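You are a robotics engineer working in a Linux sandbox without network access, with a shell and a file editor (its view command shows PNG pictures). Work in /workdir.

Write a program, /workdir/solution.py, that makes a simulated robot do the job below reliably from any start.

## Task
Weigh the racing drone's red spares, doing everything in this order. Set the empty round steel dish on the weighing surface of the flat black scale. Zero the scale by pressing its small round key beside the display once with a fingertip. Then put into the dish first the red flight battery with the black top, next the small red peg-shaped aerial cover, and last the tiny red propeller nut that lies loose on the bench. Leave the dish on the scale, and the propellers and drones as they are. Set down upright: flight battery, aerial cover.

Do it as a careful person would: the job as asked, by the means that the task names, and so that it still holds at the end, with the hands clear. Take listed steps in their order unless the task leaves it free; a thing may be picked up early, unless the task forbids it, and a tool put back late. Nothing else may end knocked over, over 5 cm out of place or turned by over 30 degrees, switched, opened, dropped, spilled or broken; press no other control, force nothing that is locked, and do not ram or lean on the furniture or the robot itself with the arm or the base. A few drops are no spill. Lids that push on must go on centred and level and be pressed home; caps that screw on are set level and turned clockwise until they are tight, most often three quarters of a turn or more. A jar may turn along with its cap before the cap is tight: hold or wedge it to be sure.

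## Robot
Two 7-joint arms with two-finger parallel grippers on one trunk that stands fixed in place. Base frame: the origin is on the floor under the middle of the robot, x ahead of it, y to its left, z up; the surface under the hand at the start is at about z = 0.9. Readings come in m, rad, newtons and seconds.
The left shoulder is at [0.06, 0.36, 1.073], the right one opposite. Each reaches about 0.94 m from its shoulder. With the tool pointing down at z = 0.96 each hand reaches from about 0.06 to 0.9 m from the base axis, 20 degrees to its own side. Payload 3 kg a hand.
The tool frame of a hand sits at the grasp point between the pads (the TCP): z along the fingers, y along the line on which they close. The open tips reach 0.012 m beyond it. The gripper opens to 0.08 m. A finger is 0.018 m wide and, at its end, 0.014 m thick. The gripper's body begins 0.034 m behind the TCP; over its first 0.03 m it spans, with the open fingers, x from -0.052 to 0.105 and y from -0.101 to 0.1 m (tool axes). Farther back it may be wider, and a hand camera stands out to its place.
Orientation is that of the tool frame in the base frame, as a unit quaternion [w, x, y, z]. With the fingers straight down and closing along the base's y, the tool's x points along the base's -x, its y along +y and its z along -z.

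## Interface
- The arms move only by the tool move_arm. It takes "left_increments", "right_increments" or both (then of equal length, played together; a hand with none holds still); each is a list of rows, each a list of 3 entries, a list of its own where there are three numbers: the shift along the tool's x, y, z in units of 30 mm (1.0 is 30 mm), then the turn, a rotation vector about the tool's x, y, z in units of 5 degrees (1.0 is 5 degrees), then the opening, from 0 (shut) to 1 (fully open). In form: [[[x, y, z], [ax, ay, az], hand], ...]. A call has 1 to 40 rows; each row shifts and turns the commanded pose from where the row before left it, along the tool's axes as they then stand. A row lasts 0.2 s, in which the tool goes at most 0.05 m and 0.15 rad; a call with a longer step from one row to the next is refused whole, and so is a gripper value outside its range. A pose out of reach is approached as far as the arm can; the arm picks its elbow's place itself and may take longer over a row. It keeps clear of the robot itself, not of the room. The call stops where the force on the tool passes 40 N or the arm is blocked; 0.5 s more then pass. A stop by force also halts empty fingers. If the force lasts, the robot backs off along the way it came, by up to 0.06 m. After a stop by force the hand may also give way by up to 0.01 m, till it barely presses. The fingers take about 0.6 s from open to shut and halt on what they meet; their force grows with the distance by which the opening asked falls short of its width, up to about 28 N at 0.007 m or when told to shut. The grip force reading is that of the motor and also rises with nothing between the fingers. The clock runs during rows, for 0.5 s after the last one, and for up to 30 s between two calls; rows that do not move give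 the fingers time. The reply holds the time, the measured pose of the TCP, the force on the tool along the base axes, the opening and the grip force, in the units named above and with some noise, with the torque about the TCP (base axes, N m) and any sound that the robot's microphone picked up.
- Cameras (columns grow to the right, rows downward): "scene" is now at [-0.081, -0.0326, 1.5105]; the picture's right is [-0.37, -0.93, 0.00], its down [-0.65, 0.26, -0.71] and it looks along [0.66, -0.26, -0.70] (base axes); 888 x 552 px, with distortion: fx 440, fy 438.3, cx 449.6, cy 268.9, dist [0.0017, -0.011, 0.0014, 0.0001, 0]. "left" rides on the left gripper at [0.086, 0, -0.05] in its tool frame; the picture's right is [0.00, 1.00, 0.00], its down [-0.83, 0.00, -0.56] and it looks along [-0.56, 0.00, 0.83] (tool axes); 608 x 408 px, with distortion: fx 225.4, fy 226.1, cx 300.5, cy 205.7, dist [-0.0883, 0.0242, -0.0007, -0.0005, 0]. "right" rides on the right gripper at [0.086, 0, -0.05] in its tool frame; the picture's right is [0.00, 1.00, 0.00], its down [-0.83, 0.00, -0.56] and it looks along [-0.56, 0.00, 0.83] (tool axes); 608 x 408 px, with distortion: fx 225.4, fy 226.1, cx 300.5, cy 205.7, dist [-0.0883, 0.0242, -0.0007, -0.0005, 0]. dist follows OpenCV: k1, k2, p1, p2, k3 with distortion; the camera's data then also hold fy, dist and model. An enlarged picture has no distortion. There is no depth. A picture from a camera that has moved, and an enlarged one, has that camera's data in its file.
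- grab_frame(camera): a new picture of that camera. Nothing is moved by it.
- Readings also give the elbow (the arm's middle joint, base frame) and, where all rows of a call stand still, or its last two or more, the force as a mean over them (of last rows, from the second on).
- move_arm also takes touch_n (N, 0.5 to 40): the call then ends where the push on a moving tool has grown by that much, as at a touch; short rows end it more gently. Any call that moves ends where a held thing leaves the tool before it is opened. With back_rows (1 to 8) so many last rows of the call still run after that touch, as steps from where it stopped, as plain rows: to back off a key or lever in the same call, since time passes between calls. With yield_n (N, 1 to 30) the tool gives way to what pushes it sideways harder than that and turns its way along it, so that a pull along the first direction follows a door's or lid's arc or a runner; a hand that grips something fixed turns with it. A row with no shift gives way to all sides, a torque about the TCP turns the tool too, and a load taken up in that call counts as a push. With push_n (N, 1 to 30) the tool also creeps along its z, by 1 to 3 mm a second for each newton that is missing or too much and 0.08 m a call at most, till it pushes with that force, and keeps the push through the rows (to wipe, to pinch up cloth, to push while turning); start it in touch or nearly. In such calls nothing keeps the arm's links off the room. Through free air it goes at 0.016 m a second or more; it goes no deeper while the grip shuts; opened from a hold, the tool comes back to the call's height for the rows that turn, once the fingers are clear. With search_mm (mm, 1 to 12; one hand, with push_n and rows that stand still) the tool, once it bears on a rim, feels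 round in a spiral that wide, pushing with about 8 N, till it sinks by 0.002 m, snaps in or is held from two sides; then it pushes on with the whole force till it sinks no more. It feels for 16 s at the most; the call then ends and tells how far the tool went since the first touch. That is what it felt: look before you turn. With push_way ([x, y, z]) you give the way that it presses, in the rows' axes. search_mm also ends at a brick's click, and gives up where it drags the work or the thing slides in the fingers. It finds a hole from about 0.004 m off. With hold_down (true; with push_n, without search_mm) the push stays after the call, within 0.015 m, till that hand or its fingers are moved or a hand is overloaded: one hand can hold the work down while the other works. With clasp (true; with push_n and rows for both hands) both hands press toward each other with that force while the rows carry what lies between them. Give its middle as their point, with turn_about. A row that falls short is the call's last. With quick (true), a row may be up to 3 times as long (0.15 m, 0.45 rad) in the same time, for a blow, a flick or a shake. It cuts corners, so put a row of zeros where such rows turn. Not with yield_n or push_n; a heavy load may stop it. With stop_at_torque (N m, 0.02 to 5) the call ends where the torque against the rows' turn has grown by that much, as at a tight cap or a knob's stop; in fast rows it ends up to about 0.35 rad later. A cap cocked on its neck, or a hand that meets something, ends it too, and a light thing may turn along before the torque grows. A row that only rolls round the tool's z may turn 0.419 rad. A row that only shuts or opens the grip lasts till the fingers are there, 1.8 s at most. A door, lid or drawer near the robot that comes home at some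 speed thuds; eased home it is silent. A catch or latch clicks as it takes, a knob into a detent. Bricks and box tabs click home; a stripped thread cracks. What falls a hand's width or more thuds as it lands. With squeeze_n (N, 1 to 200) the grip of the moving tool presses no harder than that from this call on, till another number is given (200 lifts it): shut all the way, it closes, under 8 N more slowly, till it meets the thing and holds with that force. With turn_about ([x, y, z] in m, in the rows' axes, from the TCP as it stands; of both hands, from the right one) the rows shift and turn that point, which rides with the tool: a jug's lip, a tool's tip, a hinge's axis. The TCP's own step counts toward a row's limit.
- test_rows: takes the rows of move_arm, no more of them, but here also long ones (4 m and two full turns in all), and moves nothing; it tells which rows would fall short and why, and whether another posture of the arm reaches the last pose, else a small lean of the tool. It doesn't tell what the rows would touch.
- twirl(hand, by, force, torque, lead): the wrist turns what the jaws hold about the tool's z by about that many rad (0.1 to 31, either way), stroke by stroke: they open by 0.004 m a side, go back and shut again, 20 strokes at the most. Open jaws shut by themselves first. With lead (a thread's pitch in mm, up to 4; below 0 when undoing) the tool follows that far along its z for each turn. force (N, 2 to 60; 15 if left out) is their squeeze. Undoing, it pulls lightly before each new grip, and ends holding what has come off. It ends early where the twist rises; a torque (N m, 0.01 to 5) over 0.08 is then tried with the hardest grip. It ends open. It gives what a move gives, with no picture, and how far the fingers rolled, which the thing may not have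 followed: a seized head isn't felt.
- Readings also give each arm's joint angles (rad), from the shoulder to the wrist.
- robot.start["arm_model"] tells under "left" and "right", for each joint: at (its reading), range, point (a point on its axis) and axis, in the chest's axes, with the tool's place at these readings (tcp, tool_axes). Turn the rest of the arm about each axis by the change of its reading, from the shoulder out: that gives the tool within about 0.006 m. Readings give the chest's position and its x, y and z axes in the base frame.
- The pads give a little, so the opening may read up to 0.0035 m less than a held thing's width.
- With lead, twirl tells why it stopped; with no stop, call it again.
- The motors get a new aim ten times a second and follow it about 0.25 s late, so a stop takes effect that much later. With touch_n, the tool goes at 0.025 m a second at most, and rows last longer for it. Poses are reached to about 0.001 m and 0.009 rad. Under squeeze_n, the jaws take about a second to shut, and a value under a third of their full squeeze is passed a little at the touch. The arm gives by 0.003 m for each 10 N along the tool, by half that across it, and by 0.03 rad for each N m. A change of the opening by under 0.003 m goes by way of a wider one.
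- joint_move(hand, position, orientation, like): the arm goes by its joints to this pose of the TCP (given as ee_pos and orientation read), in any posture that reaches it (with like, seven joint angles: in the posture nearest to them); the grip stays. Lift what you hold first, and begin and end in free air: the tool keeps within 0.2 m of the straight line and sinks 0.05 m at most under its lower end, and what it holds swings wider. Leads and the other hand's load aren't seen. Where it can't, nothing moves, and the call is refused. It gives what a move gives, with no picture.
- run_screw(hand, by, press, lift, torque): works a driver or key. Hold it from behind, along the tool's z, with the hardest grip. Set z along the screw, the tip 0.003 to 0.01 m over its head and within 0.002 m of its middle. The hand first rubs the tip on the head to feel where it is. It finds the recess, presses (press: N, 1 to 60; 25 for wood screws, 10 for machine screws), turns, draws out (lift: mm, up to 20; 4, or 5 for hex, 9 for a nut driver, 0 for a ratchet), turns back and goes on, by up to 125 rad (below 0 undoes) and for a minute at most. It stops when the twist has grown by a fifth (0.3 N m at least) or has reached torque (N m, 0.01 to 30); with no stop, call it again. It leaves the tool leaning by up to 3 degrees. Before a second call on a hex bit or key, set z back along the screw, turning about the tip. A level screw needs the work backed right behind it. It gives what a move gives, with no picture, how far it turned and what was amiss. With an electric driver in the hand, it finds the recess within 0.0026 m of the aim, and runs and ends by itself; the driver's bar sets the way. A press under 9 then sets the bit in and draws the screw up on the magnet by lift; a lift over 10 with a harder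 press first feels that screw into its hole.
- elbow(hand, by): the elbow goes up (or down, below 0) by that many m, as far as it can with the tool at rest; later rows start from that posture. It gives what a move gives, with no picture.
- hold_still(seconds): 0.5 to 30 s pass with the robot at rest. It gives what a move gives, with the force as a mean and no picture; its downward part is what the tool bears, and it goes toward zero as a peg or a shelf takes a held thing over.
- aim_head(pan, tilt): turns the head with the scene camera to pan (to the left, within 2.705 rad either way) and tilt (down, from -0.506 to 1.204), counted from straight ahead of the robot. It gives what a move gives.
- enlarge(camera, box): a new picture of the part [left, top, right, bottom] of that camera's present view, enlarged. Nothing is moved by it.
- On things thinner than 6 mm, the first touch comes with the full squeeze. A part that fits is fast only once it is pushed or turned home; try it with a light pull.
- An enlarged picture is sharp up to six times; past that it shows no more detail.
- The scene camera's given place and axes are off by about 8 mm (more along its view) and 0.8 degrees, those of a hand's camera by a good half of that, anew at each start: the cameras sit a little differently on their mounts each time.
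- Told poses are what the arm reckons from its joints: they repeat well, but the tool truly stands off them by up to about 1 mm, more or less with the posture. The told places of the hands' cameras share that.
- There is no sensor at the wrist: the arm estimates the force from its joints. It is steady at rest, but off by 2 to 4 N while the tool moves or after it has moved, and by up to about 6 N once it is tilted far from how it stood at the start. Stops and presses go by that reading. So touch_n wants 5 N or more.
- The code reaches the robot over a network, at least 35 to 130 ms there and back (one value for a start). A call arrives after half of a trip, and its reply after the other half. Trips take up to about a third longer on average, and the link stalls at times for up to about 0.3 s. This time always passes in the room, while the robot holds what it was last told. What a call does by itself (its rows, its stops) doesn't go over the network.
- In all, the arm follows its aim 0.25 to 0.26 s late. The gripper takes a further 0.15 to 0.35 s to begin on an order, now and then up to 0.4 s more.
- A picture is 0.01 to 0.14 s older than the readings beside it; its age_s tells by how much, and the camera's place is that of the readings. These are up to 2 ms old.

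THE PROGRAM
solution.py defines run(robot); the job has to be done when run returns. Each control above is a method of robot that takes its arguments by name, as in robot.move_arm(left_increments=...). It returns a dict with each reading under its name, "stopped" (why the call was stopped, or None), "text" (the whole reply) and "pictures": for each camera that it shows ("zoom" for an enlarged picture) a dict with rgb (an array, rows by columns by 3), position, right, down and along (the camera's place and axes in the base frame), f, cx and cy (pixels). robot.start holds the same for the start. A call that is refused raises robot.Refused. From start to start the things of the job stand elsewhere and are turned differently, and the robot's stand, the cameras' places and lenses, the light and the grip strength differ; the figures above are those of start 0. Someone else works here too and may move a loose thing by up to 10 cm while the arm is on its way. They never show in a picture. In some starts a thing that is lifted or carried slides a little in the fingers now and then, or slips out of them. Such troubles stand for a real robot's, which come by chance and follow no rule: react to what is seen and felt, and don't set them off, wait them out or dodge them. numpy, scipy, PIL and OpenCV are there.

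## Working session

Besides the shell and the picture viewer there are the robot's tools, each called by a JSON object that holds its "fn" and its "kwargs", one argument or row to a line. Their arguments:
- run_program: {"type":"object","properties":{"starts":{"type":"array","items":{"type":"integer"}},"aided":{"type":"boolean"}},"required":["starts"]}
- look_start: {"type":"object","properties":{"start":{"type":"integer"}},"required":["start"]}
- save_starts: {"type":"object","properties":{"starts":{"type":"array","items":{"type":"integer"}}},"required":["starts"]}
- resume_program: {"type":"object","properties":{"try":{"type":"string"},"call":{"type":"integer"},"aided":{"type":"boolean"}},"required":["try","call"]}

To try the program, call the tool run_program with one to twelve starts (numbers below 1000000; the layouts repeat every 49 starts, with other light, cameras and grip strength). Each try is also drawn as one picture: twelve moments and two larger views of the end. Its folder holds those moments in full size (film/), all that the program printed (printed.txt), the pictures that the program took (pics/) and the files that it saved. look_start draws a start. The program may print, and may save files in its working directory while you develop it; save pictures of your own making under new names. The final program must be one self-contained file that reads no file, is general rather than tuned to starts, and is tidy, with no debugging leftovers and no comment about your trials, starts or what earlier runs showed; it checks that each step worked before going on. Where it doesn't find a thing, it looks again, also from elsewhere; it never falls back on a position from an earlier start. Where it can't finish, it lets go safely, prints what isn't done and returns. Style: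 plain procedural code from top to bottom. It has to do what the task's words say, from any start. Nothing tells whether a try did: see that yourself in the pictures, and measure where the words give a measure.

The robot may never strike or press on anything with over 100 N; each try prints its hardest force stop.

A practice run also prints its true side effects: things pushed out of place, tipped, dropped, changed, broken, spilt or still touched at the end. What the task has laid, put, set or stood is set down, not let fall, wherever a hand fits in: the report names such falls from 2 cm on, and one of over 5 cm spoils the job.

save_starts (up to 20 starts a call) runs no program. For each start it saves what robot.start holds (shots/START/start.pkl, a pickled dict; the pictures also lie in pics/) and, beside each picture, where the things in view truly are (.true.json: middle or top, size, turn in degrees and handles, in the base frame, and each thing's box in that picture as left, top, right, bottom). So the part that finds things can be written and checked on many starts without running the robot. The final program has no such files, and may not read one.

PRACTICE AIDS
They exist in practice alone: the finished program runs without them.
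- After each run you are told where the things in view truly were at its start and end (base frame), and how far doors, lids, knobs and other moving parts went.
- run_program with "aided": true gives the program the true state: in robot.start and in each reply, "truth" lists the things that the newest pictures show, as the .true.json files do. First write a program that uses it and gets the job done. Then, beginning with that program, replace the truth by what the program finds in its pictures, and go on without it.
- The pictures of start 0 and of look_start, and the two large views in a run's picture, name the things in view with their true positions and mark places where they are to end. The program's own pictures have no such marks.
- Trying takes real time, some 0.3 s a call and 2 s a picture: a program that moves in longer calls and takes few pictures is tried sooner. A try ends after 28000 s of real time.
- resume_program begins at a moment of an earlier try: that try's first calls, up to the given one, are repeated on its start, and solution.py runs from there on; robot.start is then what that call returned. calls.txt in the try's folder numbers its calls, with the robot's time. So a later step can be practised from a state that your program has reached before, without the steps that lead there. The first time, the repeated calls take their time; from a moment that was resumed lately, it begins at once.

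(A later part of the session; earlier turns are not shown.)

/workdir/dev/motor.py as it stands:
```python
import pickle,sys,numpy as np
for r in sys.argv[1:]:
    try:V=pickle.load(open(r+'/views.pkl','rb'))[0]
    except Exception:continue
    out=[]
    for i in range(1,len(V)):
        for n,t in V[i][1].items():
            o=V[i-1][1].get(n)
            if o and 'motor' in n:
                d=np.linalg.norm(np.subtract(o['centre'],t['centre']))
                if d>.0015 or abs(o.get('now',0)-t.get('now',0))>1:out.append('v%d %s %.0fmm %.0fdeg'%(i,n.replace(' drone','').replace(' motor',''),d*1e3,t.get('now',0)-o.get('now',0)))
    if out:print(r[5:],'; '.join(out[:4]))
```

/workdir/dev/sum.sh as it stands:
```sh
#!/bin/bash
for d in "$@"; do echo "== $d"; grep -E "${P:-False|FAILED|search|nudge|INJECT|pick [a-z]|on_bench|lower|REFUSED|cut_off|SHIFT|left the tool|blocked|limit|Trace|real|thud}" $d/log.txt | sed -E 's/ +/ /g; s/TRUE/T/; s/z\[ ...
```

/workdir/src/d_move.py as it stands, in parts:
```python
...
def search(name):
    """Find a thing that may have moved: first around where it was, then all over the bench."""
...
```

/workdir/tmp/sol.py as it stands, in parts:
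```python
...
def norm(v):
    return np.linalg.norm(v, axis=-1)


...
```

```bash
cd /workdir && cat src/c_plan.py src/d_move.py
```

```text
# ---------------------------------------------------------------- the shape of the arms

def beads(start, end, radius, count):
    return [(*point, radius) for point in np.linspace(start, end, count)]


# The right arm's links (length, offset, twist) and joint ranges; the left arm is its mirror image.
LINKS = [(0, 0, 0), (0, 0, -90), (0, 0.316, 90), (0.0825, 0, 90), (-0.0825, 0.384, -90), (0, 0, 90), (0.088, 0, 90)]
RANGES = np.array([[-2.8, -1.67, -2.8, 0.15, -2.8, -0.52, -3.6], [2.8, 1.67, 2.8, 2.9, 2.8, 3.0, 2.03]])

# Spheres (x, y, z, radius) that fill the links, by the number of the link's frame; 7 is the tool's.
BULK = {
    1: beads((0, -0.08, 0), (0, -0.19, 0), 0.062, 4),
    2: beads((0, 0, -0.1), (0, 0, -0.06), 0.06, 2) + beads((0.0825, 0.02, 0), (0.0825, 0.06, 0), 0.058, 2)
    + [(0.04, 0.03, -0.035, 0.06)],
    3: beads((0, 0, 0.02), (0, 0, 0.06), 0.058, 2) + beads((-0.0825, 0.06, 0), (-0.0825, 0.1, 0), 0.058, 2)
    + [(-0.04, 0.035, 0.03, 0.06)],
    4: beads((0, 0, -0.25), (0, 0, -0.2), 0.057, 3) + beads((0, 0.025, -0.16), (0, 0.06, -0.1), 0.048, 3)
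    + beads((0, 0.08, -0.07), (0, 0.08, 0), 0.048, 3) + [(0, 0.04, 0, 0.052)],
    5: [(0, 0, -0.005, 0.052), (0.045, 0, 0, 0.05)] + beads((0.088, 0.035, 0), (0.088, -0.02, 0), 0.047, 3),
    6: [(0, 0, 0.07, 0.047), (0.035, 0.035, 0.08, 0.028), (0.05, 0.05, 0.083, 0.022)],
    7: beads((0, -0.085, -0.052), (0, 0.085, -0.052), 0.021, 12) + beads((0, -0.08, -0.085), (0, 0.08, -0.085), 0.025, 8)
    + [(0.093, 0, -0.066, 0.022)] + beads((0.04, 0, -0.091), (0.07, 0, -0.079), 0.008, 3)
    + [(-0.047, y, z, 0.006) for y in (-0.012, 0.012) for z in (-0.053, -0.08)],
}
FINGER = np.array([(x, y, z) for x in (-0.008, 0.008) for z, inner, outer in (
    (0.011, 0.001, 0.014), (-0.004, 0.001, 0.016), (-0.012, 0.001, 0.024), (-0.021, 0.008, 0.033), (-0.03, 0.008, 0.04))
    for y in (inner, (inner + outer) / 2, outer)])
COMFORT = np.array([0.025] * 6 + [0.014, 0.006])    # room wanted by the links, the hand and the fingers
HAND_CAMERA = np.array([0.086, 0.0, -0.05])


def shoulder(hand):
    return np.array([0.06, 0.36 * SIDE[hand], 1.073])


def frames(hand, joints):
    """Position and axes of each link, and last of the tool, at these joint angles."""
    mirror = np.diag([1.0, -SIDE[hand], 1.0])
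    angles = np.degrees(joints) * [1, 1, 1, -1, 1, -1, 1] + [0, 0, 0, 0, 0, 180, 45]
    position, axes, chain = shoulder(hand), mirror, []
    for k, (length, offset, twist) in enumerate(LINKS):
        position = position + length * axes[..., 0]
        axes = axes @ turn('XZ', twist, angles[..., k])
        position = position + offset * axes[..., 2]
        chain.append((position, axes))
    return chain + [(position + 0.207 * axes[..., 2], axes @ spin(135) @ mirror)]


def posture(hand, position, axes, swivel):
    """Joint angles for a stance (a tool pose, and the elbow's swing inward in degrees), and if it has any."""
    def angle(start, end, about):
        return np.arctan2(dot(np.cross(start, end), about), dot(start, end))

    mirror = np.array([1.0, -SIDE[hand], 1.0])
    along, closing = axes[..., 2] * mirror, axes[..., 1] * mirror * mirror[1]
    upper, lower = np.hypot(0.316, 0.0825), np.hypot(0.384, 0.0825)
    flange = (position - shoulder(hand)) * mirror - 0.207 * along
    aside = unit(np.cross(flange, along))
    swivel = np.radians(swivel)[..., None]
    roll = 0 * swivel
    for k in range(14):     # bisect for where the wrist sits around the tool's axis
        knuckle = np.cos(roll) * np.cross(along, aside) + np.sin(roll) * aside
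        wrist = flange - 0.088 * knuckle
        span, out = norm(wrist)[..., None], unit(wrist)
        inward = unit(np.cross(UP, out))
        bulge = np.cos(swivel) * np.cross(out, inward) + np.sin(swivel) * inward
        rise, fall = (np.arccos(np.clip((a * a + span * span - b * b) / (2 * a * span), -1, 1)) + np.arcsin(0.0825 / a)
                      for a, b in ((upper, lower), (lower, upper)))
        forearm = np.cos(fall) * out - np.sin(fall) * bulge
        miss = dot(forearm, np.cross(knuckle, along))
        roll = roll + np.sign(miss) * 0.7 / 2 ** k
    arm = np.cos(rise) * out + np.sin(rise) * bulge
    elbow_axis, wrist_axis = np.cross(bulge, out), unit(np.cross(forearm, along))
    joints = np.concatenate([
        np.arctan2(arm[..., 1:2], arm[..., :1]), np.arccos(arm[..., 2:]),
        angle(unit(np.cross(UP, arm)), elbow_axis, arm), rise + fall,
        angle(elbow_axis, wrist_axis, forearm), angle(forearm, along, wrist_axis),
        (angle(wrist_axis, closing, along) + 3.927) % (2 * np.pi) - 3.927], -1)
    back = joints[..., :3] * [1, -1, 1] - np.pi * np.sign(joints[..., :3]) * [1, 0, 1]
    joints[..., :3] = np.where(abs(joints[..., 2:3]) > 2.4, back, joints[..., :3])
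    return joints, ((abs(miss) < 1e-3) & (dot(forearm, knuckle) > 0.15) & (span < upper + lower - 0.0005)
                    & (joints > RANGES[0]) & (joints < RANGES[1])).all(-1)


def stance_at(hand, joints):
    chain = frames(hand, joints)
    elbow, wrist = (link[0] - shoulder(hand) for link in chain[3:5])
    leftward = unit(np.cross(UP, wrist))
    swivel = np.arctan2(dot(elbow, leftward), dot(elbow, np.cross(unit(wrist), leftward)))[..., 0]
    return (*chain[-1], -SIDE[hand] * np.degrees(swivel))


def stretched(joints):
    return joints[..., 3] < 1.25


def raised(hand, stance, height):
    """A stance that much higher: straight up, or where the arm is stretched, about the shoulder and a little back."""
    position, axes, swivel = stance
    height = np.asarray(height)[..., None]
    if not stretched(posture(hand, *stance)[0]):
        return position + UP * height, axes, swivel
    arm = position - shoulder(hand)
    lift = Rotation.from_rotvec(unit(np.cross(arm, UP)) * height / norm(arm[:2])).as_matrix()
    return shoulder(hand) + lift @ arm * (1 - 0.12 * height.clip(-0.15, 0.15)), lift @ axes, swivel


# ---------------------------------------------------------------- choosing grasps and places

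def room(points, without=None):
    """Distance from points to the bench, the clutter and all things but one."""
    cells = np.moveaxis((points - CORNER) / CELL, -1, 0)
    free = ndimage.map_coordinates(state['room'], cells, order=1, mode='nearest')
    free = np.minimum(np.hypot(free, CELL * (cells[2] - CELLS[2]).clip(0)), points[..., 2] - BENCH)
    for name in things.keys() - {without}:
        near = abs(points - middle(name)).max(-1) < RADIUS[name] + 0.11
        free[near] = np.minimum(free[near], distance_to(name, points[near]) - 0.004 * (name == 'battery'))
    return free


def placed(position, axes, points):
    return position[..., None, :] + points @ np.swapaxes(axes, -1, -2)


def clearances(hand, joints, gap, without, floor):
    """The room around each part of the arm, last the fingers, whose tips may come down to the floor."""
    chain, parts = frames(hand, joints), []
    for link, spheres in BULK.items():
        spheres = np.array(spheres)
        parts.append((room(placed(*chain[link], spheres[:, :3]), without) - spheres[:, 3]).min(-1))
    fingers = FINGER + [0, gap / 2, 0]
    points = placed(*chain[7], np.r_[fingers, fingers * [1, -1, 1]])
    points[..., 2] = np.maximum(points[..., 2], floor + 0.007)
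    return np.stack(parts + [room(points, without).min(-1) - 0.001], -1)


def ease(hand, joints, gap, without=None, floor=BENCH, wanted=COMFORT):
    """A mark for the arm's clearance in each posture: -0.5 is touching, 1 is as wanted, spare room adds a little."""
    shares = clearances(hand, joints, gap, without, floor) / wanted
    return np.interp(shares.min(-1), (-9, 0, 0.5, 1), (-18, -0.5, 0.5, 1)) + 0.04 * ramp(shares[..., :7].min(-1), 1, 3)


def strain(joints):
    """A cost for postures with the wrist rolled nearly to its stop, or the elbow nearly straight."""
    return 0.2 * ramp(abs(joints[..., 6] - RANGES[:, 6].mean()), 2.3, 2.8) + 0.3 * ramp(joints[..., 3], 0.72, 0.54)


def hull(name):
    """Points around a thing, in its own frame."""
    ring = RADIUS[name] * spin(np.arange(0, 360, 15))[..., 0]
    return np.vstack([0.35 * ring, 0.7 * ring] + [ring + UP * HEIGHT[name] * level for level in (0, 0.5, 1)])


def upright(name):
    return things[name][1][2, 2] > 0.9


OPENING = {'dish': 0.03, 'battery': 0.054, 'cover': 0.038, 'nut': 0.026}
GRIPPED = {'dish': (0.0015, 0.012), 'battery': (0.029, 0.044), 'cover': (0.011, 0.034), 'nut': (0.003, 0.014)}
# A load is carried as high over things as the fingers reach down along it, so that it cannot drag if it slides.
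HOVER = {'dish': 0.026, 'battery': 0.016, 'cover': 0.014, 'nut': 0.014}


def grasp_stances(name, choices):
    """Stances for grasps given as (yaw, lean, bank, swivel, height of the grip, way short of the axis)."""
    position, axes = things[name]
    yaw, lean, bank, swivel, height, short = choices.T
    height = height - 0.0035 * ramp(short, 0.0045, 0.0065)      # fingers that barely reach must grip lower
    if name == 'battery' or not upright(name):
        column, step = (0, 90) if upright(name) else (2, 180)
        skew = (yaw - np.degrees(np.arctan2(axes[1, column], axes[0, column])) + step / 2) % step - step / 2
        square = (name == 'battery') | (abs(skew) < 30)
        yaw, height = yaw - skew * square, np.where(square, height, HEIGHT[name] / 2)
    points = position + height[:, None] * axes[:, 2]
    if name == 'dish':
        side = np.where(bank > 0, 1, -1)
        points = points - 0.069 * side[:, None] * spin(yaw)[..., 1]
        bank = 17 * side
    tool = tool_axes(yaw, lean, bank)
    points = points + short[:, None] * spin(yaw)[..., 0]
    tips = abs(tool[:, 2]) @ [0.009, OPENING[name] / 2 + 0.012, 0.012]
    points[:, 2] = np.maximum(points[:, 2], ground(name, middle(name))[2] + tips + 0.001)
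    return points, tool, swivel


def plan_grasps(hand, name):
    """The best ways for a hand to grasp a thing, no two alike: a list of (merit, stance)."""
    lean, bank, height, short = {
        'dish': ((-15, 25), 1, (0.03, 0.034), (0, 0)),
        'battery': ((-20, 45), 0, (0.069, 0.071), (-0.007, 0.007)),
        'cover': ((-20, 64), 12, (0.02, 0.026), (0, 0.0065)),
        'nut': ((-26, 26), 0, (0, 0), (-0.022, 0.022))}[name]
    if not upright(name):
        lean, bank, height, short = (-60, 60), 0, (0.66 * HEIGHT[name], 0.72 * HEIGHT[name]), (-0.004, 0.004)
    low, high = np.array([(-200, 200), lean, (-bank, bank), (-30, 100), height, short]).T
    plain, wanted = np.array([0, 0, 0, 0, height[0], 0]), COMFORT.clip(0.012 * (name == 'battery' and upright(name)))
    choices = rng.uniform(low, high, (12000, 6))
    choices[:600] = np.where(rng.random((600, 6)) < [0, 0.4, 0.9 * (name != 'dish'), 1, 0.5, 1], plain, choices[:600])
    for shrink in (0.06, 0.05, 0.04, 0.03, 0.02, 0.015, 0.01, 0):
        position, axes, swivel = grasp_stances(name, choices)
        joints, reached = posture(hand, position, axes, swivel)
        can_rise = abs(joints[:, 6] - RANGES[:, 6].mean()) < 2.65      # a stretched arm rolls its wrist as it rises
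        usable = np.flatnonzero(reached & np.where(stretched(joints), can_rise, swivel == 0))[:2500]
        choices, position, axes, joints = choices[usable], position[usable], axes[usable], joints[usable]
        if not len(usable):
            return []
        eye = position + apply(axes, HAND_CAMERA) + UP * 0.05
        sight = room(np.linspace(eye, middle(name) + UP * 0.015, 14, axis=1), name).min(1)
        merit = (ease(hand, joints, OPENING[name], name, ground(name, middle(name))[2], wanted)
                 - abs(choices - plain) @ [0, 0.004 if upright(name) else 0.001, 0.01, 0.001, 12, 0.3 / wanted[7]]
                 - 0.2 * ramp(sight, 0.012, 0) - 0.1 * stretched(joints) - strain(joints)
                 - (name == 'nut') * (choices[:, 1] / 21) ** 2
                 - 0.3 * (not upright(name)) * (abs(axes[..., 1] @ things[name][1][:, 2]) > 0.1)
                 - 0.1 * (name == 'battery') * abs(axes[..., 1] @ things[name][1][:, 1]))
        order = np.argsort(-merit)
        kinds = np.c_[np.arctan2(axes[:, 1, 1], axes[:, 0, 1]) // 0.5, np.round(choices[:, 1] / 10)]
        best = order[np.sort(np.unique(kinds[order], axis=0, return_index=True)[1])][:50]
        grasps = [(merit[k], (position[k], axes[k], choices[k, 3])) for k in best]
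        parents = np.repeat(choices[np.r_[order[:15], best[:15]]], 30, 0)
        noise = rng.normal(size=parents.shape) * (high - low) * shrink * [0.5, 1, 4, 1, 4, 4]
        noise[parents[:, 3] == 0, 3] = 0
        choices = np.r_[choices[best], np.clip(parents + noise, low, high)]
    return grasps


def held_as(name, stance):
    """A thing's pose in the frame of the tool."""
    position, axes = things[name]
    return (position - stance[0]) @ stance[1], stance[1].T @ axes


def plan_place(hand, name, held, grasp, goals):
    """The best of the goals (positions, axes, costs) for a thing held since that grasp: merit and stance.

    The line on which the fingers close keeps its slope.
    """
    level = abs(goals[1][:, 2] @ held[1][1] - grasp[1][2, 1]) < 0.2
    spots, turned, costs = (part[level] if level.any() else part for part in goals)
    axes = turned @ held[1].T
    position = spots - apply(axes, held[0])
    joints, reached = posture(hand, position, axes, np.zeros(len(axes)))
    usable = np.flatnonzero(reached & ~stretched(joints))
    if not len(usable):
        return -9, None
    merit = ease(hand, joints[usable], OPENING[name] - 0.004, name, ground(name, spots[0])[2]) - costs[usable]
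    roll = abs(joints[usable, 6] - posture(hand, *grasp)[0][6])
    merit -= strain(joints[usable]) + 0.04 * roll + 0.03 * roll ** 2
    best = usable[merit.argmax()]
    return merit.max(), (position[best], axes[best], 0.0)


def plan_transfer(name, grasps, goals):
    """Of grasps (merit, hand, stance), the one that best allows one of the goals: merit, hand, stance."""
    best, best_rank = (-9, None, None), -99
    for merit, hand, stance in grasps[:60]:
        if 1.3 * merit + 0.3 < best_rank + 0.03:
            break
        place = plan_place(hand, name, held_as(name, stance), stance, goals)[0]
        rank = min(merit, place) + 0.3 * (merit + place)
        if rank > best_rank and place > -9:
            best, best_rank = (min(merit, place), hand, stance), rank
    return best


def plan_touch(name, point, stroke=0):
    """The roomiest way to put shut fingertips on a point of a thing and make a stroke: merit, hand, stance."""
    yaws = np.arange(-180.0, 180, 5)
    position, axes, options = point + UP * 0.012, tool_axes(yaws), []
    for hand in SIDE:
        joints, reached = posture(hand, position, axes, 0 * yaws)
        before, after = (posture(hand, position + shift, axes, 0 * yaws)[0] for shift in (UP * 0.03, stroke))
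        merit = (np.minimum(ease(hand, joints, 0.0, name), ease(hand, after, 0.0, name)) - strain(joints)
                 + ease(hand, before, 0.0, name, BENCH, 1.7 * COMFORT) - 9 * ~reached - 0.1 * (hand == 'left'))
< truncated lines 275-371 >
...ED[name]
    return least < reading(hand, 'finger_gap') < most


def still_held(hand):
    """Note where the load is now, if there is one, and tell if the fingers still have it."""
    if arms[hand]['load']:
        name, (position, axes) = arms[hand]['load']
        tool, tool_turn, _ = stance_of(hand)
        things[name] = (tool + tool_turn @ position, tool_turn @ axes)
        if not gripping(hand, name):
            print(f'The {name} slipped from the fingers.')
            arms[hand]['load'] = None
    return arms[hand]['load'] is not None


def send_rows(hand, rows, **options):
    """Play rows of (shift in m, turn in rad), both in the tool's axes."""
    rows = [[(shift / 0.03).tolist(), (np.degrees(twist) / 5).tolist(), arms[hand]['gap'] / 0.08]
            for shift, twist in rows]
    for first in range(0, len(rows), 40):
        stopped = command('move_arm', **{f'{hand}_increments': rows[first:first + 40]}, **options)
        if stopped:
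            return stopped
    return None


def follow(hand, poses, step=0.025, **options):
    """Move the tool through poses in straight lines, by at most step a row."""
    rows, (position, axes, _) = [], stance_of(hand)
    for target, target_axes in poses:
        twist = Rotation.from_matrix(axes.T @ target_axes).as_rotvec()
        count = int(max(norm(target - position) / step, norm(twist) / 0.12)) + 1
        for _ in range(count):
            rows.append(((target - position) @ axes / count, twist / count))
            axes = axes @ Rotation.from_rotvec(twist / count).as_matrix()
        position = target
    return send_rows(hand, rows, **options)


def set_gap(hand, gap, **options):
    arms[hand]['gap'] = gap
    send_rows(hand, [(np.zeros(3), np.zeros(3))] * 2, **options)


def swing(hand, postures):
    """Go through postures joint by joint, which keeps the elbow where it was planned; stop if it is not there."""
    for joints in np.clip(postures, *RANGES):
        position, axes, arms[hand]['swivel'] = stance_at(hand, joints)
        like = joints - arms[hand]['drift']
        try:
            stopped = command('joint_move', hand=hand, position=position.tolist(), like=like.tolist(),
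                              orientation=np.roll(Rotation.from_matrix(axes).as_quat(), 1).tolist())
            arms[hand]['drift'] = np.clip(reading(hand, 'joint angles') - like, -0.2, 0.2)
        except state['robot'].Refused:
            stopped = follow(hand, [(position, axes)], 0.015)
        swivel = stance_at(hand, reading(hand, 'joint angles'))[2]
        if stopped or abs(swivel - arms[hand]['swivel']) > 25:
            arms[hand].update(swivel=swivel, drift=0.0)
            return stopped or 'the elbow strayed'
    return None


def untwist(hand):
    """Where the arm has wound itself up so that a joint move would swing wide, unwind it high over the bench."""
    stance = stance_of(hand)
    halfway = (posture(hand, *stance)[0] + reading(hand, 'joint angles')) / 2
    if norm(frames(hand, halfway)[-1][0] - stance[0]) > 0.015:
        high = raised(hand, stance, max(1.28 - stance[0][2], 0))
        follow(hand, [high[:2]])
        swing(hand, [posture(hand, *high)[0]])


def shift_to(hand, stance, step=0.02, **options):
    """A short move to a stance, with nothing in the way."""
    joints, reached = posture(hand, *stance)
    here = stance_of(hand)
    arms[hand]['swivel'] = stance[2]
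    if reached and stretched(joints) and (norm(stance[0] - here[0]) > 0.06 or abs(stance[2]) > 20):
        start, known = posture(hand, *here)
        start = start if known else reading(hand, 'joint angles')
        return swing(hand, np.linspace(start, joints, int(norm(stance[0] - here[0]) / (2.5 * step)) + 2)[1:])
    return follow(hand, [stance[:2]], step, **options)


def between(corners, step):
    """Postures along the lines that join these ones, no joint turning by more than step at a time."""
    return np.vstack([corners[0]] + [np.linspace(start, end, int(abs(end - start).max() / step) + 2)[1:]
                                     for start, end in zip(corners, corners[1:])])


def load_room(hand, joints):
    """The room around the load in each posture, as a share of what is wanted."""
    name, held = arms[hand]['load']
    points = placed(*frames(hand, joints)[-1], placed(*held, hull(name)))
    return room(points - UP * (HOVER[name] - 0.014), name).min(-1) / 0.014


def level_ways(hand, start, end):
    """Ways (cost, postures) straight from one stance to another on which a load is not tilted more than it must be.

    The tool turns about the vertical, evenly or else late.
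    """
    change, along = end[1] @ start[1].T, np.linspace(0, 1, 40)
    yaw, ways = Rotation.from_matrix(change).as_euler('ZXY', degrees=True)[0], []
    tilt = Rotation.from_matrix(spin(-yaw) @ change).as_rotvec()
    for whole, lateness in itertools.product((yaw, yaw - 360 * np.sign(yaw)), (1, 2, 4)):
        share = along ** lateness
        axes = spin(whole * share) @ Rotation.from_rotvec(share[:, None] * tilt).as_matrix() @ start[1]
        joints, reached = posture(hand, np.linspace(start[0], end[0], 40), axes, start[2] + share * (end[2] - start[2]))
        steps = abs(np.diff(joints, axis=0)).max(1)
        if reached[1:-1].all() and steps.max() < 0.5 and len(ways) < 2:
            knots = np.flatnonzero(np.diff(np.r_[0, steps.clip(0.02).cumsum()] // 0.1))
            ways.append((0.01 * lateness, joints[np.unique(np.r_[0, knots, 39])]))
    return ways


def joint_ways(hand, start, end):
    """Ways (cost, postures) by the joints from one stance to another; a stretched arm may draw back on the way."""
    first, last = posture(hand, *start)[0], posture(hand, *end)[0]
    ways = [(0, [first, last])]
    for (position, axes, swivel), joints in ((start, first), (end, last)):
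        back, reached = posture(hand, position - 0.1 * unit((position - shoulder(hand)) * [1, 1, 0]), axes, swivel)
        if reached and stretched(joints):
            ways.append((0.02, [first, back, last]))
    return ways


def route(hand, goal):
    """The postures of the lowest clear way from above where the tool is to above a stance.

    The arm's links need no more room than they have at either end.
    """
    ends, gap = (stance_of(hand), goal), float(reading(hand, 'finger_gap'))
    name = arms[hand]['load'] and arms[hand]['load'][0]
    lowest, wanted, options = min(end[0][2] for end in ends), COMFORT.copy(), []
    for end in ends:
        wanted[:4] = clearances(hand, posture(hand, *end)[0], gap, name, BENCH)[:4].clip(0.006, wanted[:4])
    for level in np.arange(lowest, 1.36, 0.012):
        above = [raised(hand, end, max(level - end[0][2], 0)) for end in ends]
        ways = level_ways(hand, *above) if name else []
        for cost, corners in ways + [(cost + 0.25 * bool(ways), corners) for cost, corners in joint_ways(hand, *above)]:
            path = between(corners, 0.05)
            share = ease(hand, path, gap, name, BENCH, wanted).min()
            if name:
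                share = min(share, load_room(hand, path).min())
            options.append((share - 1.5 * level - cost, corners))
        merit, corners = max(options, key=lambda option: option[0])
        if merit > 0.99 - 1.5 * level:
            break
    return skim(hand, between(corners, 0.15), lowest, wanted) if name else between(corners, 0.3)


def skim(hand, knots, lowest, wanted):
    """Let a way down till the load just clears what is under it, so that it has little way to fall."""
    gap, name = float(reading(hand, 'finger_gap')), arms[hand]['load'][0]
    drops, floors = np.arange(0, 0.3, 0.003), np.full(len(knots), lowest)
    for k in range(len(knots) - 1):
        for joints in np.linspace(knots[k], knots[k + 1], 6):
            stance = stance_at(hand, joints)
            column, reached = posture(hand, *raised(hand, stance, -drops))
            share = ease(hand, column, gap, name, BENCH, wanted)
            clear = (reached >= reached[0]) & (share >= min(share[0], 0.8)) & (load_room(hand, column) > 1)
            floors[k:k + 2] = floors[k:k + 2].clip(stance[0][2] - (drops * clear.cumprod()).max())
    stances = [stance_at(hand, joints) for joints in knots]
    return np.array([posture(hand, *raised(hand, stance, min(floor - stance[0][2], 0)))[0]
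                     for stance, floor in zip(stances, floors)])


def pass_along(hand, path, goal):
    """Go through postures and on to a stance: by the joints as long as the elbow's place matters, then in rows."""
    stances = [stance_at(hand, joints) for joints in path]
    tight = [stretched(joints) or abs(stance[2]) > 10 for joints, stance in zip(path, stances)]
    count = len(np.trim_zeros(tight, 'b'))
    if count and (shift_to(hand, stances[0]) or swing(hand, path[1:count])):
        return
    if count == len(path):
        shift_to(hand, goal)
    else:
        arms[hand]['swivel'] = 0.0
        follow(hand, [stance[:2] for stance in stances[count:] + [goal]], 0.018 if arms[hand]['load'] else 0.035)


def travel(hand, goal):
    """Take a hand, and what it holds, over everything in its way to a stance. Tells if both got there."""
    loaded, bumps = arms[hand]['load'] is not None, state['bumps']
    for _ in range(3):
        if stretched(posture(hand, *goal)[0]) and not loaded:
            untwist(hand)
        pass_along(hand, route(hand, goal), goal)
        if (loaded and not still_held(hand)) or state['bumps'] > bumps:
            return False
        if arrived(hand, goal):
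            return True
    return False


def park(hand):
    if not arms[hand]['parked']:
        travel(hand, (np.array([0.42, 0.45 * SIDE[hand], 1.33]), tool_axes(-50 * SIDE[hand]), 0.0))
        arms[hand]['parked'] = True


def engage(hand):
    """One hand works at a time; the other one waits high at its side."""
    park('left' if hand == 'right' else 'right')
    arms[hand]['parked'] = False


# ---------------------------------------------------------------- looking

def snap(camera, box=None):
    if camera in SIDE:
        command('hold_still', seconds=0.5)
    if box:
        picture = state['robot'].enlarge(camera=camera, box=box)['pictures']['zoom']
    else:
        picture = state['robot'].grab_frame(camera=camera)['pictures'][camera]
    view = make_view(camera, picture)
    if camera in SIDE:
        mask_fingers(view, *stance_of(camera)[:2], reading(camera, 'finger_gap'))
    if gains:
        classify(view)
    return view


def snap_head(point):
    """An enlarged picture from the head around a point."""
    size = np.array(state['head']['seen'].shape[::-1])
    corner = np.clip(project(state['head'], point) - size / 4.4, 0, size - size / 2.2 - 1)
    return snap('scene', np.r_[corner, corner + size / 2.2].astype(int).tolist())


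# Where each hand stops to look on its flight over the bench.
LOOKOUTS = {
    'left': [(x, y, 1.24) for x, y in ((0.33, 0.3), (0.37, 0.2), (0.47, 0.25), (0.5, 0.13),
                                       (0.6, 0.17), (0.66, 0.08), (0.75, 0.1))],
    'right': [(x, y, 1.19) for x, y in ((0.32, -0.32), (0.34, -0.24), (0.42, -0.28), (0.47, -0.2), (0.57, -0.24),
                                        (0.6, -0.13), (0.68, -0.14), (0.72, -0.05), (0.78, -0.1))],
}
# The least score of a fit on the bench, and on the scale, against which dark things stand out less.
FOUND = {'scale': (0.5, 0.5), 'dish': (0.53, 0.45), 'battery': (0.58, 0.54), 'cover': (0.6, 0.55), 'nut': (0.45, 0.45)}


def survey():
    """Fly both hands over the bench, calibrate the cameras, map the clutter and find the things."""
    command('aim_head', pan=-0.1, tilt=0.75)
    for hand in SIDE:
        position, axes, _ = stance_of(hand)
        follow(hand, [(position * [1, 1, 0] + UP * 1.28, axes),
                      (np.array([0.42, 0.45 * SIDE[hand], 1.33]), tool_axes(0))], 0.04)
        arms[hand]['gap'] = 0.004
    state['head'] = snap('scene')
    overviews, views = [state['head'], snap_head(np.array([0.55, -0.08, BENCH]))], []
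    for hand, lookouts in LOOKOUTS.items():
        for k, lookout in enumerate(lookouts):
            axes = tool_axes((30 - 216 * k / (len(lookouts) - 1)) * SIDE[hand], 15 if k % 2 else 30)
            for aside in (-0.02, 0.02):
                follow(hand, [(lookout + aside * axes[:, 1], axes)], 0.04)
                views.append(snap(hand))
        follow(hand, [(np.array([0.42, 0.45 * SIDE[hand], 1.33]), tool_axes(-50 * SIDE[hand]))], 0.04)
    calibrate(overviews + views)
    for camera in mounts:
        gains[camera] = white_balance([view for view in overviews + views if view['camera'] == camera])
    for view in overviews + views:
        classify(view)
    map_heights(views)
    for name in HEIGHT:
        if not accept(name, locate(name, overviews + views[::2], np.array([0.62, 0.0, BENCH]), 0.45)):
            if not accept(name, locate(name, views[1::2], np.array([0.62, 0.0, BENCH]), 0.55), 0.8):
                raise RuntimeError(f'the {name} is nowhere to be seen')
    map_clutter()


def accept(name, fit, strictness=1.0):
    """Take a fit as the thing's pose if it is good enough."""
    good = fit[0] > 0 and fit[0] > strictness * FOUND[name][int(ground(name, fit[1])[2] > BENCH)]
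    if good:
        things[name] = fit[1:]
    return good


def look_over(point, yaw, height=0.19):
    """A view down on a point from a free hand, with the tool turned as near to that yaw as it can be."""
    yaws, leans, backs, rises = lattice(range(-180, 180, 20), (15, 35), (0, 0.06, 0.12), (0, 0.05, 0.1, 0.16)).T
    axes, options = tool_axes(yaws, leans), []
    for hand in SIDE:
        eye = point - backs[:, None] * unit((point - shoulder(hand)) * [1, 1, 0]) + UP * (height + rises[:, None])
        position = eye - apply(axes, HAND_CAMERA) - 0.05 * spin(yaws)[..., 0]
        joints, reached = posture(hand, position, axes, 0 * yaws)
        merit = (3 * ease(hand, joints, 0.04) + 0.5 * np.cos(np.radians(yaws - yaw)) - 4 * backs - 4 * rises
                 + 20 * (room(position) - 0.06).clip(max=0) - 0.5 * arms[hand]['parked']
                 - 0.5 * stretched(joints) - 3 * strain(joints) - 9 * ~reached)
        options.append((merit.max(), hand, (position[merit.argmax()], axes[merit.argmax()], 0.0)))
    _, hand, stance = max(options, key=lambda option: option[0])
    engage(hand)
    travel(hand, stance)
    return snap(hand)


def search(name):
    """Find a thing that may have moved: first around where it was, then all over the bench."""
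    last = ground(name, middle(name))
    around = [np.array([x, y, BENCH]) for x in (0.4, 0.6, 0.8) for y in (-0.25, -0.05, 0.15)]
    for point in [last] + sorted(around, key=lambda spot: norm(spot - last)):
        views = [look_over(point, yaw if point[1] < 0.15 else -yaw) for yaw in (170, 90, 10)] + [snap_head(point)]
        if accept(name, locate(name, [mask_load(name, view) for view in views], point, 0.18)):
            return
    raise RuntimeError(f'the {name} is nowhere to be seen')
```

```bash
cd /workdir && cat > tmp/sh.py <<'E'
import glob,re,numpy as np,ast
for d in sorted(glob.glob('runs/0[2-3]*_start*')):
    try: L=open(d+'/log.txt').read().split('\n')
    except: continue
    for i,l in enumerate(L):
        m=re.match(r'\s*(\d+) SHIFT (.*?) (\[.*?\]) (\[.*?\]) (\S+)',l)
        if m:
            a,b=np.array(ast.literal_eval(m[3])),np.array(ast.literal_eval(m[4]))
            if abs(a[2]-b[2])<.0015 and np.linalg.norm(a-b)>.02 and m[5]=='0':
                prev=[x for x in L[:i] if re.search(r'\d (pick [a-z]|put [a-z-]|lower|nudge|search|press_key|read_disp)',x)][-1:]
                print(d[5:],m[1],m[2][-7:],a[:2],'%.3f'%np.linalg.norm(a-b),' '.join(prev[0].split()[:4]) if prev else '')
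E
python tmp/sh.py | awk '{k=$1; sub(/.*_/,"",k); k=k $3 $4; if(!(k in s)){s[k]=1; print}}' | cut -c1-110; sed -n 272,344p src/c_plan.py; sed -n 1,32p src/d_move.py
```

```text
020_start12 553 ler nut [0.827 0.243] 0.249 536 pick cover l
020_start15 132 ler nut [0.776 0.265] 0.250 90 pick cover l
026_start25 253 ts dish [ 0.47 -0.22] 0.072 237 pick dish r
028_start35 133 ts dish [ 0.47 -0.27] 0.055 97 pick dish r
028_start4 138 ts dish [ 0.37 -0.22] 0.095 102 pick dish r
028_start9 135 ts dish [ 0.42 -0.22] 0.062 99 pick dish r
029_start12 319 l cover [ 0.719 -0.046] 0.062 306 pick cover r
029_start8 256 l cover [ 0.877 -0.027] 0.052 236 pick cover r
030_start12 218 ts dish [ 0.47 -0.22] 0.061 203 pick dish r
030_start17 146 ts dish [ 0.388 -0.217] 0.061 110 pick dish r
030_start3 334 l cover [ 0.56  -0.117] 0.089 317 pick cover r
030_start9 258 l cover [0.877 0.024] 0.022 237 pick cover l
034_start13 142 ts dish [ 0.42 -0.22] 0.070 105 pick dish r
034_start13 179 ler nut [ 0.427 -0.076] 0.022 176 put on_scale
034_start23 310 l cover [ 0.827 -0.026] 0.030 287 pick cover r
035_start11 308 l cover [0.877 0.024] 0.030 287 pick cover l
036_start26 144 ts dish [ 0.42 -0.22] 0.080 108 pick dish r
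038_start40 144 ts dish [ 0.372 -0.209] 0.098 108 pick dish r
038_start41 313 l cover [0.364 0.039] 0.030 313 put -> True
        before, after = (posture(hand, position + shift, axes, 0 * yaws)[0] for shift in (UP * 0.03, stroke))
        merit = (np.minimum(ease(hand, joints, 0.0, name), ease(hand, after, 0.0, name)) - strain(joints)
                 + ease(hand, before, 0.0, name, BENCH, 1.7 * COMFORT) - 9 * ~reached - 0.1 * (hand == 'left'))
        options.append((merit.max(), hand, (position, axes[merit.argmax()], 0.0)))
    return max(options, key=lambda option: option[0])


def standing(spots, costs, step):
    """Goals for a thing upright on each of the spots, turned every way."""
    yaws = np.arange(0, 360, step)
    return np.repeat(spots, len(yaws), 0), spin(np.tile(yaws, len(spots))), np.repeat(costs, len(yaws))


def on_scale(name):
    return standing(point_of('scale', PAN)[None], [0.0], 5)


def in_dish(name):
    """Goals on a ring in the dish, well apart from what is there, and so that nothing is carried over the battery."""
    floor, outward = point_of('dish', UP * DISH_FLOOR[1]), spin(np.arange(0, 360, 15))[..., 0]
    spots = floor + {'battery': 0.031, 'cover': 0.036, 'nut': 0.038}[name] * outward
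    costs, side = np.zeros(len(spots)), (name != 'battery') * unit(things[name][0] - floor)
    for other in things.keys() - {'scale', 'dish', name}:
        costs += 3 * ramp(distance_to(other, spots + UP * 0.002) - RADIUS[name], 0.012, 0)
        side -= 0.7 * unit(things[other][0] - floor)
    costs += 0.3 * (1 - outward @ unit(side))
    return standing(spots[costs < 1], costs[costs < 1], 10)


def open_spots(name):
    """The widest stretches of bare bench near a thing, and their costs."""
    spots = bench_cells()[::3, ::3].reshape(-1, 3)
    width = ndimage.distance_transform_edt(state['bare'] & (state['heights'] == 0), CELL)[::3, ::3].ravel()
    for other in things.keys() - {name}:
        width = np.minimum(width, distance_to(other, spots + UP * 0.005) - 0.01)
    costs = (ramp(width, 0.07, 0.02) + 0.5 * norm(spots - middle(name))
             + 3 * (norm(spots - shoulder('right')) - 0.6).clip(0))
    chosen = []
    while len(chosen) < 28:
        apart = [norm(spots - spots[k]) > 0.05 for k in chosen]
        chosen.append(np.where(np.all(apart, 0), costs, 99).argmin())
    return spots[chosen], costs[chosen] - costs.min()


def room_to_raise(name, spots, axes):
    """How easily a hand could lean in from the top end of a thing that lies so, as it must to stand it up."""
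    yaws, best = np.degrees(np.arctan2(axes[:, 1, 2], axes[:, 0, 2])), -1
    for hand, (about, lean) in itertools.product(SIDE, ((0, 50), (180, -22))):
        joints, reached = posture(hand, spots + UP * 0.016, tool_axes(yaws + about, lean), 0 * yaws)
        best = np.maximum(best, ease(hand, joints, OPENING[name], name) - strain(joints) - 9 * ~reached)
    return best


def on_bench(name):
    """Goals on the open bench. A lying thing is stood up there, or else laid so that this gets easier.

    The hand has no room to turn the cover all the way, but from a tilt it settles on its wide flange.
    """
    spots, turned, costs = standing(*open_spots(name), 15)
    if upright(name):
        return spots, turned, costs
    axes, goals = things[name][1], []
    lying = np.degrees(np.arccos(axes[2, 2]))
    tilts = [(18, 0), (24, 0.1), (30, 0.3)] if name == 'cover' else [(0, 0)]
    for tilt, cost in tilts + [(lying, 1.2 + 0.2 * state['regrasped'].count(name))]:
        tilted = Rotation.from_rotvec(unit(np.cross(axes[:, 2], UP)) * (lying - tilt), degrees=True).as_matrix() @ axes
        foot = tilted[:, 2] * [-1, -1, 0] * HEIGHT[name] / 2 + UP * RADIUS[name] * np.sin(np.radians(tilt))
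        if tilt == lying:
            cost = cost - 0.5 * room_to_raise(name, spots, turned @ tilted)
        goals.append((spots + turned @ foot, turned @ tilted, costs + cost))
    return [np.concatenate(part) for part in zip(*goals)]


# ---------------------------------------------------------------- moving

def command(control, **arguments):
    """Call a control that gives readings, and keep them; gives why it stopped early, if it did."""
    state['readings'] = getattr(state['robot'], control)(**arguments)
    stopped = state['readings']['stopped'] or ''
    if 'left the tool' in stopped:
        state['readings'] = state['robot'].hold_still(seconds=1.0)      # till the empty fingers have shut
    state['bumps'] += 'passed its limit' in stopped
    return stopped


def reading(hand, what):
    return np.array(state['readings'][f'{hand}_{what}'])


def stance_of(hand):
    axes = Rotation.from_quat(np.roll(reading(hand, 'orientation'), -1)).as_matrix()
    return reading(hand, 'ee_pos'), axes, arms[hand]['swivel']


def arrived(hand, stance):
    return norm(stance_of(hand)[0] - stance[0]) < 0.004


def gripping(hand, name):
    least, most = GRIPPED[name]
    return least < reading(hand, 'finger_gap') < most


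def still_held(hand):
    """Note where the load is now, if there is one, and tell if the fingers still have it."""
```

```bash
cd /workdir && dev/sum.sh runs/038_start40; python dev/motor.py runs/038_start40
```

```text
== runs/038_start40
 108 cut_off -> False [0.58 0.57]
 108 pick dish r [0.4088, -0.1495, 0.93] y-32 l-0 b-17 s0 [143 203 219 155 142 98 34 10]
 144 SHIFT steel parts dish [0.372, -0.209, 0.921] [0.47, -0.216, 0.921] 0
 148 pick -> False
 148 search dish
 167 pick dish r [0.4372, -0.1532, 0.93] y27 l-0 b-17 s0 [142 201 217 124 119 109 34 10]
 191 lower [144 214 243 177 95 87 60 20]
 224 pick battery r [0.612, -0.1855, 0.969] y-24 l0 b0 s0 [142 208 149 139 136 84 20 36]
 243 pick -> False
 243 search battery
 243 SHIFT flight battery [0.608, -0.187, 0.941] [0.607, -0.181, 1.021] 16
 253 SHIFT flight battery [0.607, -0.181, 1.021] [0.619, -0.179, 1.021] 15
 260 SHIFT flight battery [0.618, -0.179, 1.021] [0.618, -0.188, 1.021] 15
 264 accept -> battery False 0.36 [ 0.763 -0.189 0.937]  yaw 55 T [0.618, -0.189, 1.021] yaw 89.0 tilt 15 foot 0.976
 264 SHIFT flight battery [0.618, -0.189, 1.021] [0.614, -0.32, 0.919] 90
 276 #173 m r [0.5794, -0.2496, 1.07] y180 l15 b0 s0 sw11 q -0.6,-0.2,0.8,2.3 gap 0.0 F [1.5, 1.1, -1.5] stopped in row 1 (right hand): the held thing left the tool
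 289 nudge battery
 289 pick battery r [0.6152, -0.3325, 0.919] y-65 l47 b0 s0 [135 86 21 21 -3 17 -2 -1]
 306 pick -> False
 306 search battery
 329 nudge battery
 329 pick battery r [0.6154, -0.3325, 0.919] y-66 l47 b0 s0 [135 86 20 21 -4 17 -2 -1]
 344 pick -> False
 344 search battery
 369 nudge battery
 369 pick battery r [0.6142, -0.3335, 0.919] y-68 l48 b-0 s0 [135 88 20 18 -4 16 -2 -1]
 384 pick -> False
 384 search battery
 407 nudge battery
 407 pick battery r [0.6144, -0.3333, 0.919] y-68 l48 b0 s0 [135 89 20 19 -4 16 -2 -1]
 422 pick -> False
 422 search battery
 445 nudge battery
 445 pick battery r [0.6137, -0.3337, 0.919] y-68 l48 b0 s0 [135 89 20 18 -4 16 -2 -1]
 460 pick -> False
 460 search battery
 483 nudge battery
 483 pick battery r [0.6129, -0.3341, 0.919] y-69 l48 b0 s0 [136 90 19 17 -3 17 -2 -1]
 505 put on_bench
 516 lower [140 162 97 32 53 46 16 35]
 528 pick battery r [0.7017, -0.2462, 0.969] y68 l0 b0 s0 [138 149 94 110 139 124 40 57]
 555 lower [143 205 232 215 156 98 68 33]
 566 pick cover l [0.8755, 0.0241, 0.9239] y175 l26 b5 s27 [45 30 27 42 94 61 16 6]
 630 lower [112 179 166 172 116 72 14 5]
 641 pick nut l [0.4265, -0.0752, 0.9138] y-72 l6 b0 s0 [108 175 156 174 97 55 14 6]
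 664 lower [115 186 182 166 151 44 8 3]
 703 real 1000 cpu 86
038_start40 v58 survey front left 34mm -22deg; v59 survey front left 37mm 29deg; v64 survey front left 30mm -19deg; v65 survey front left 32mm 22deg
```

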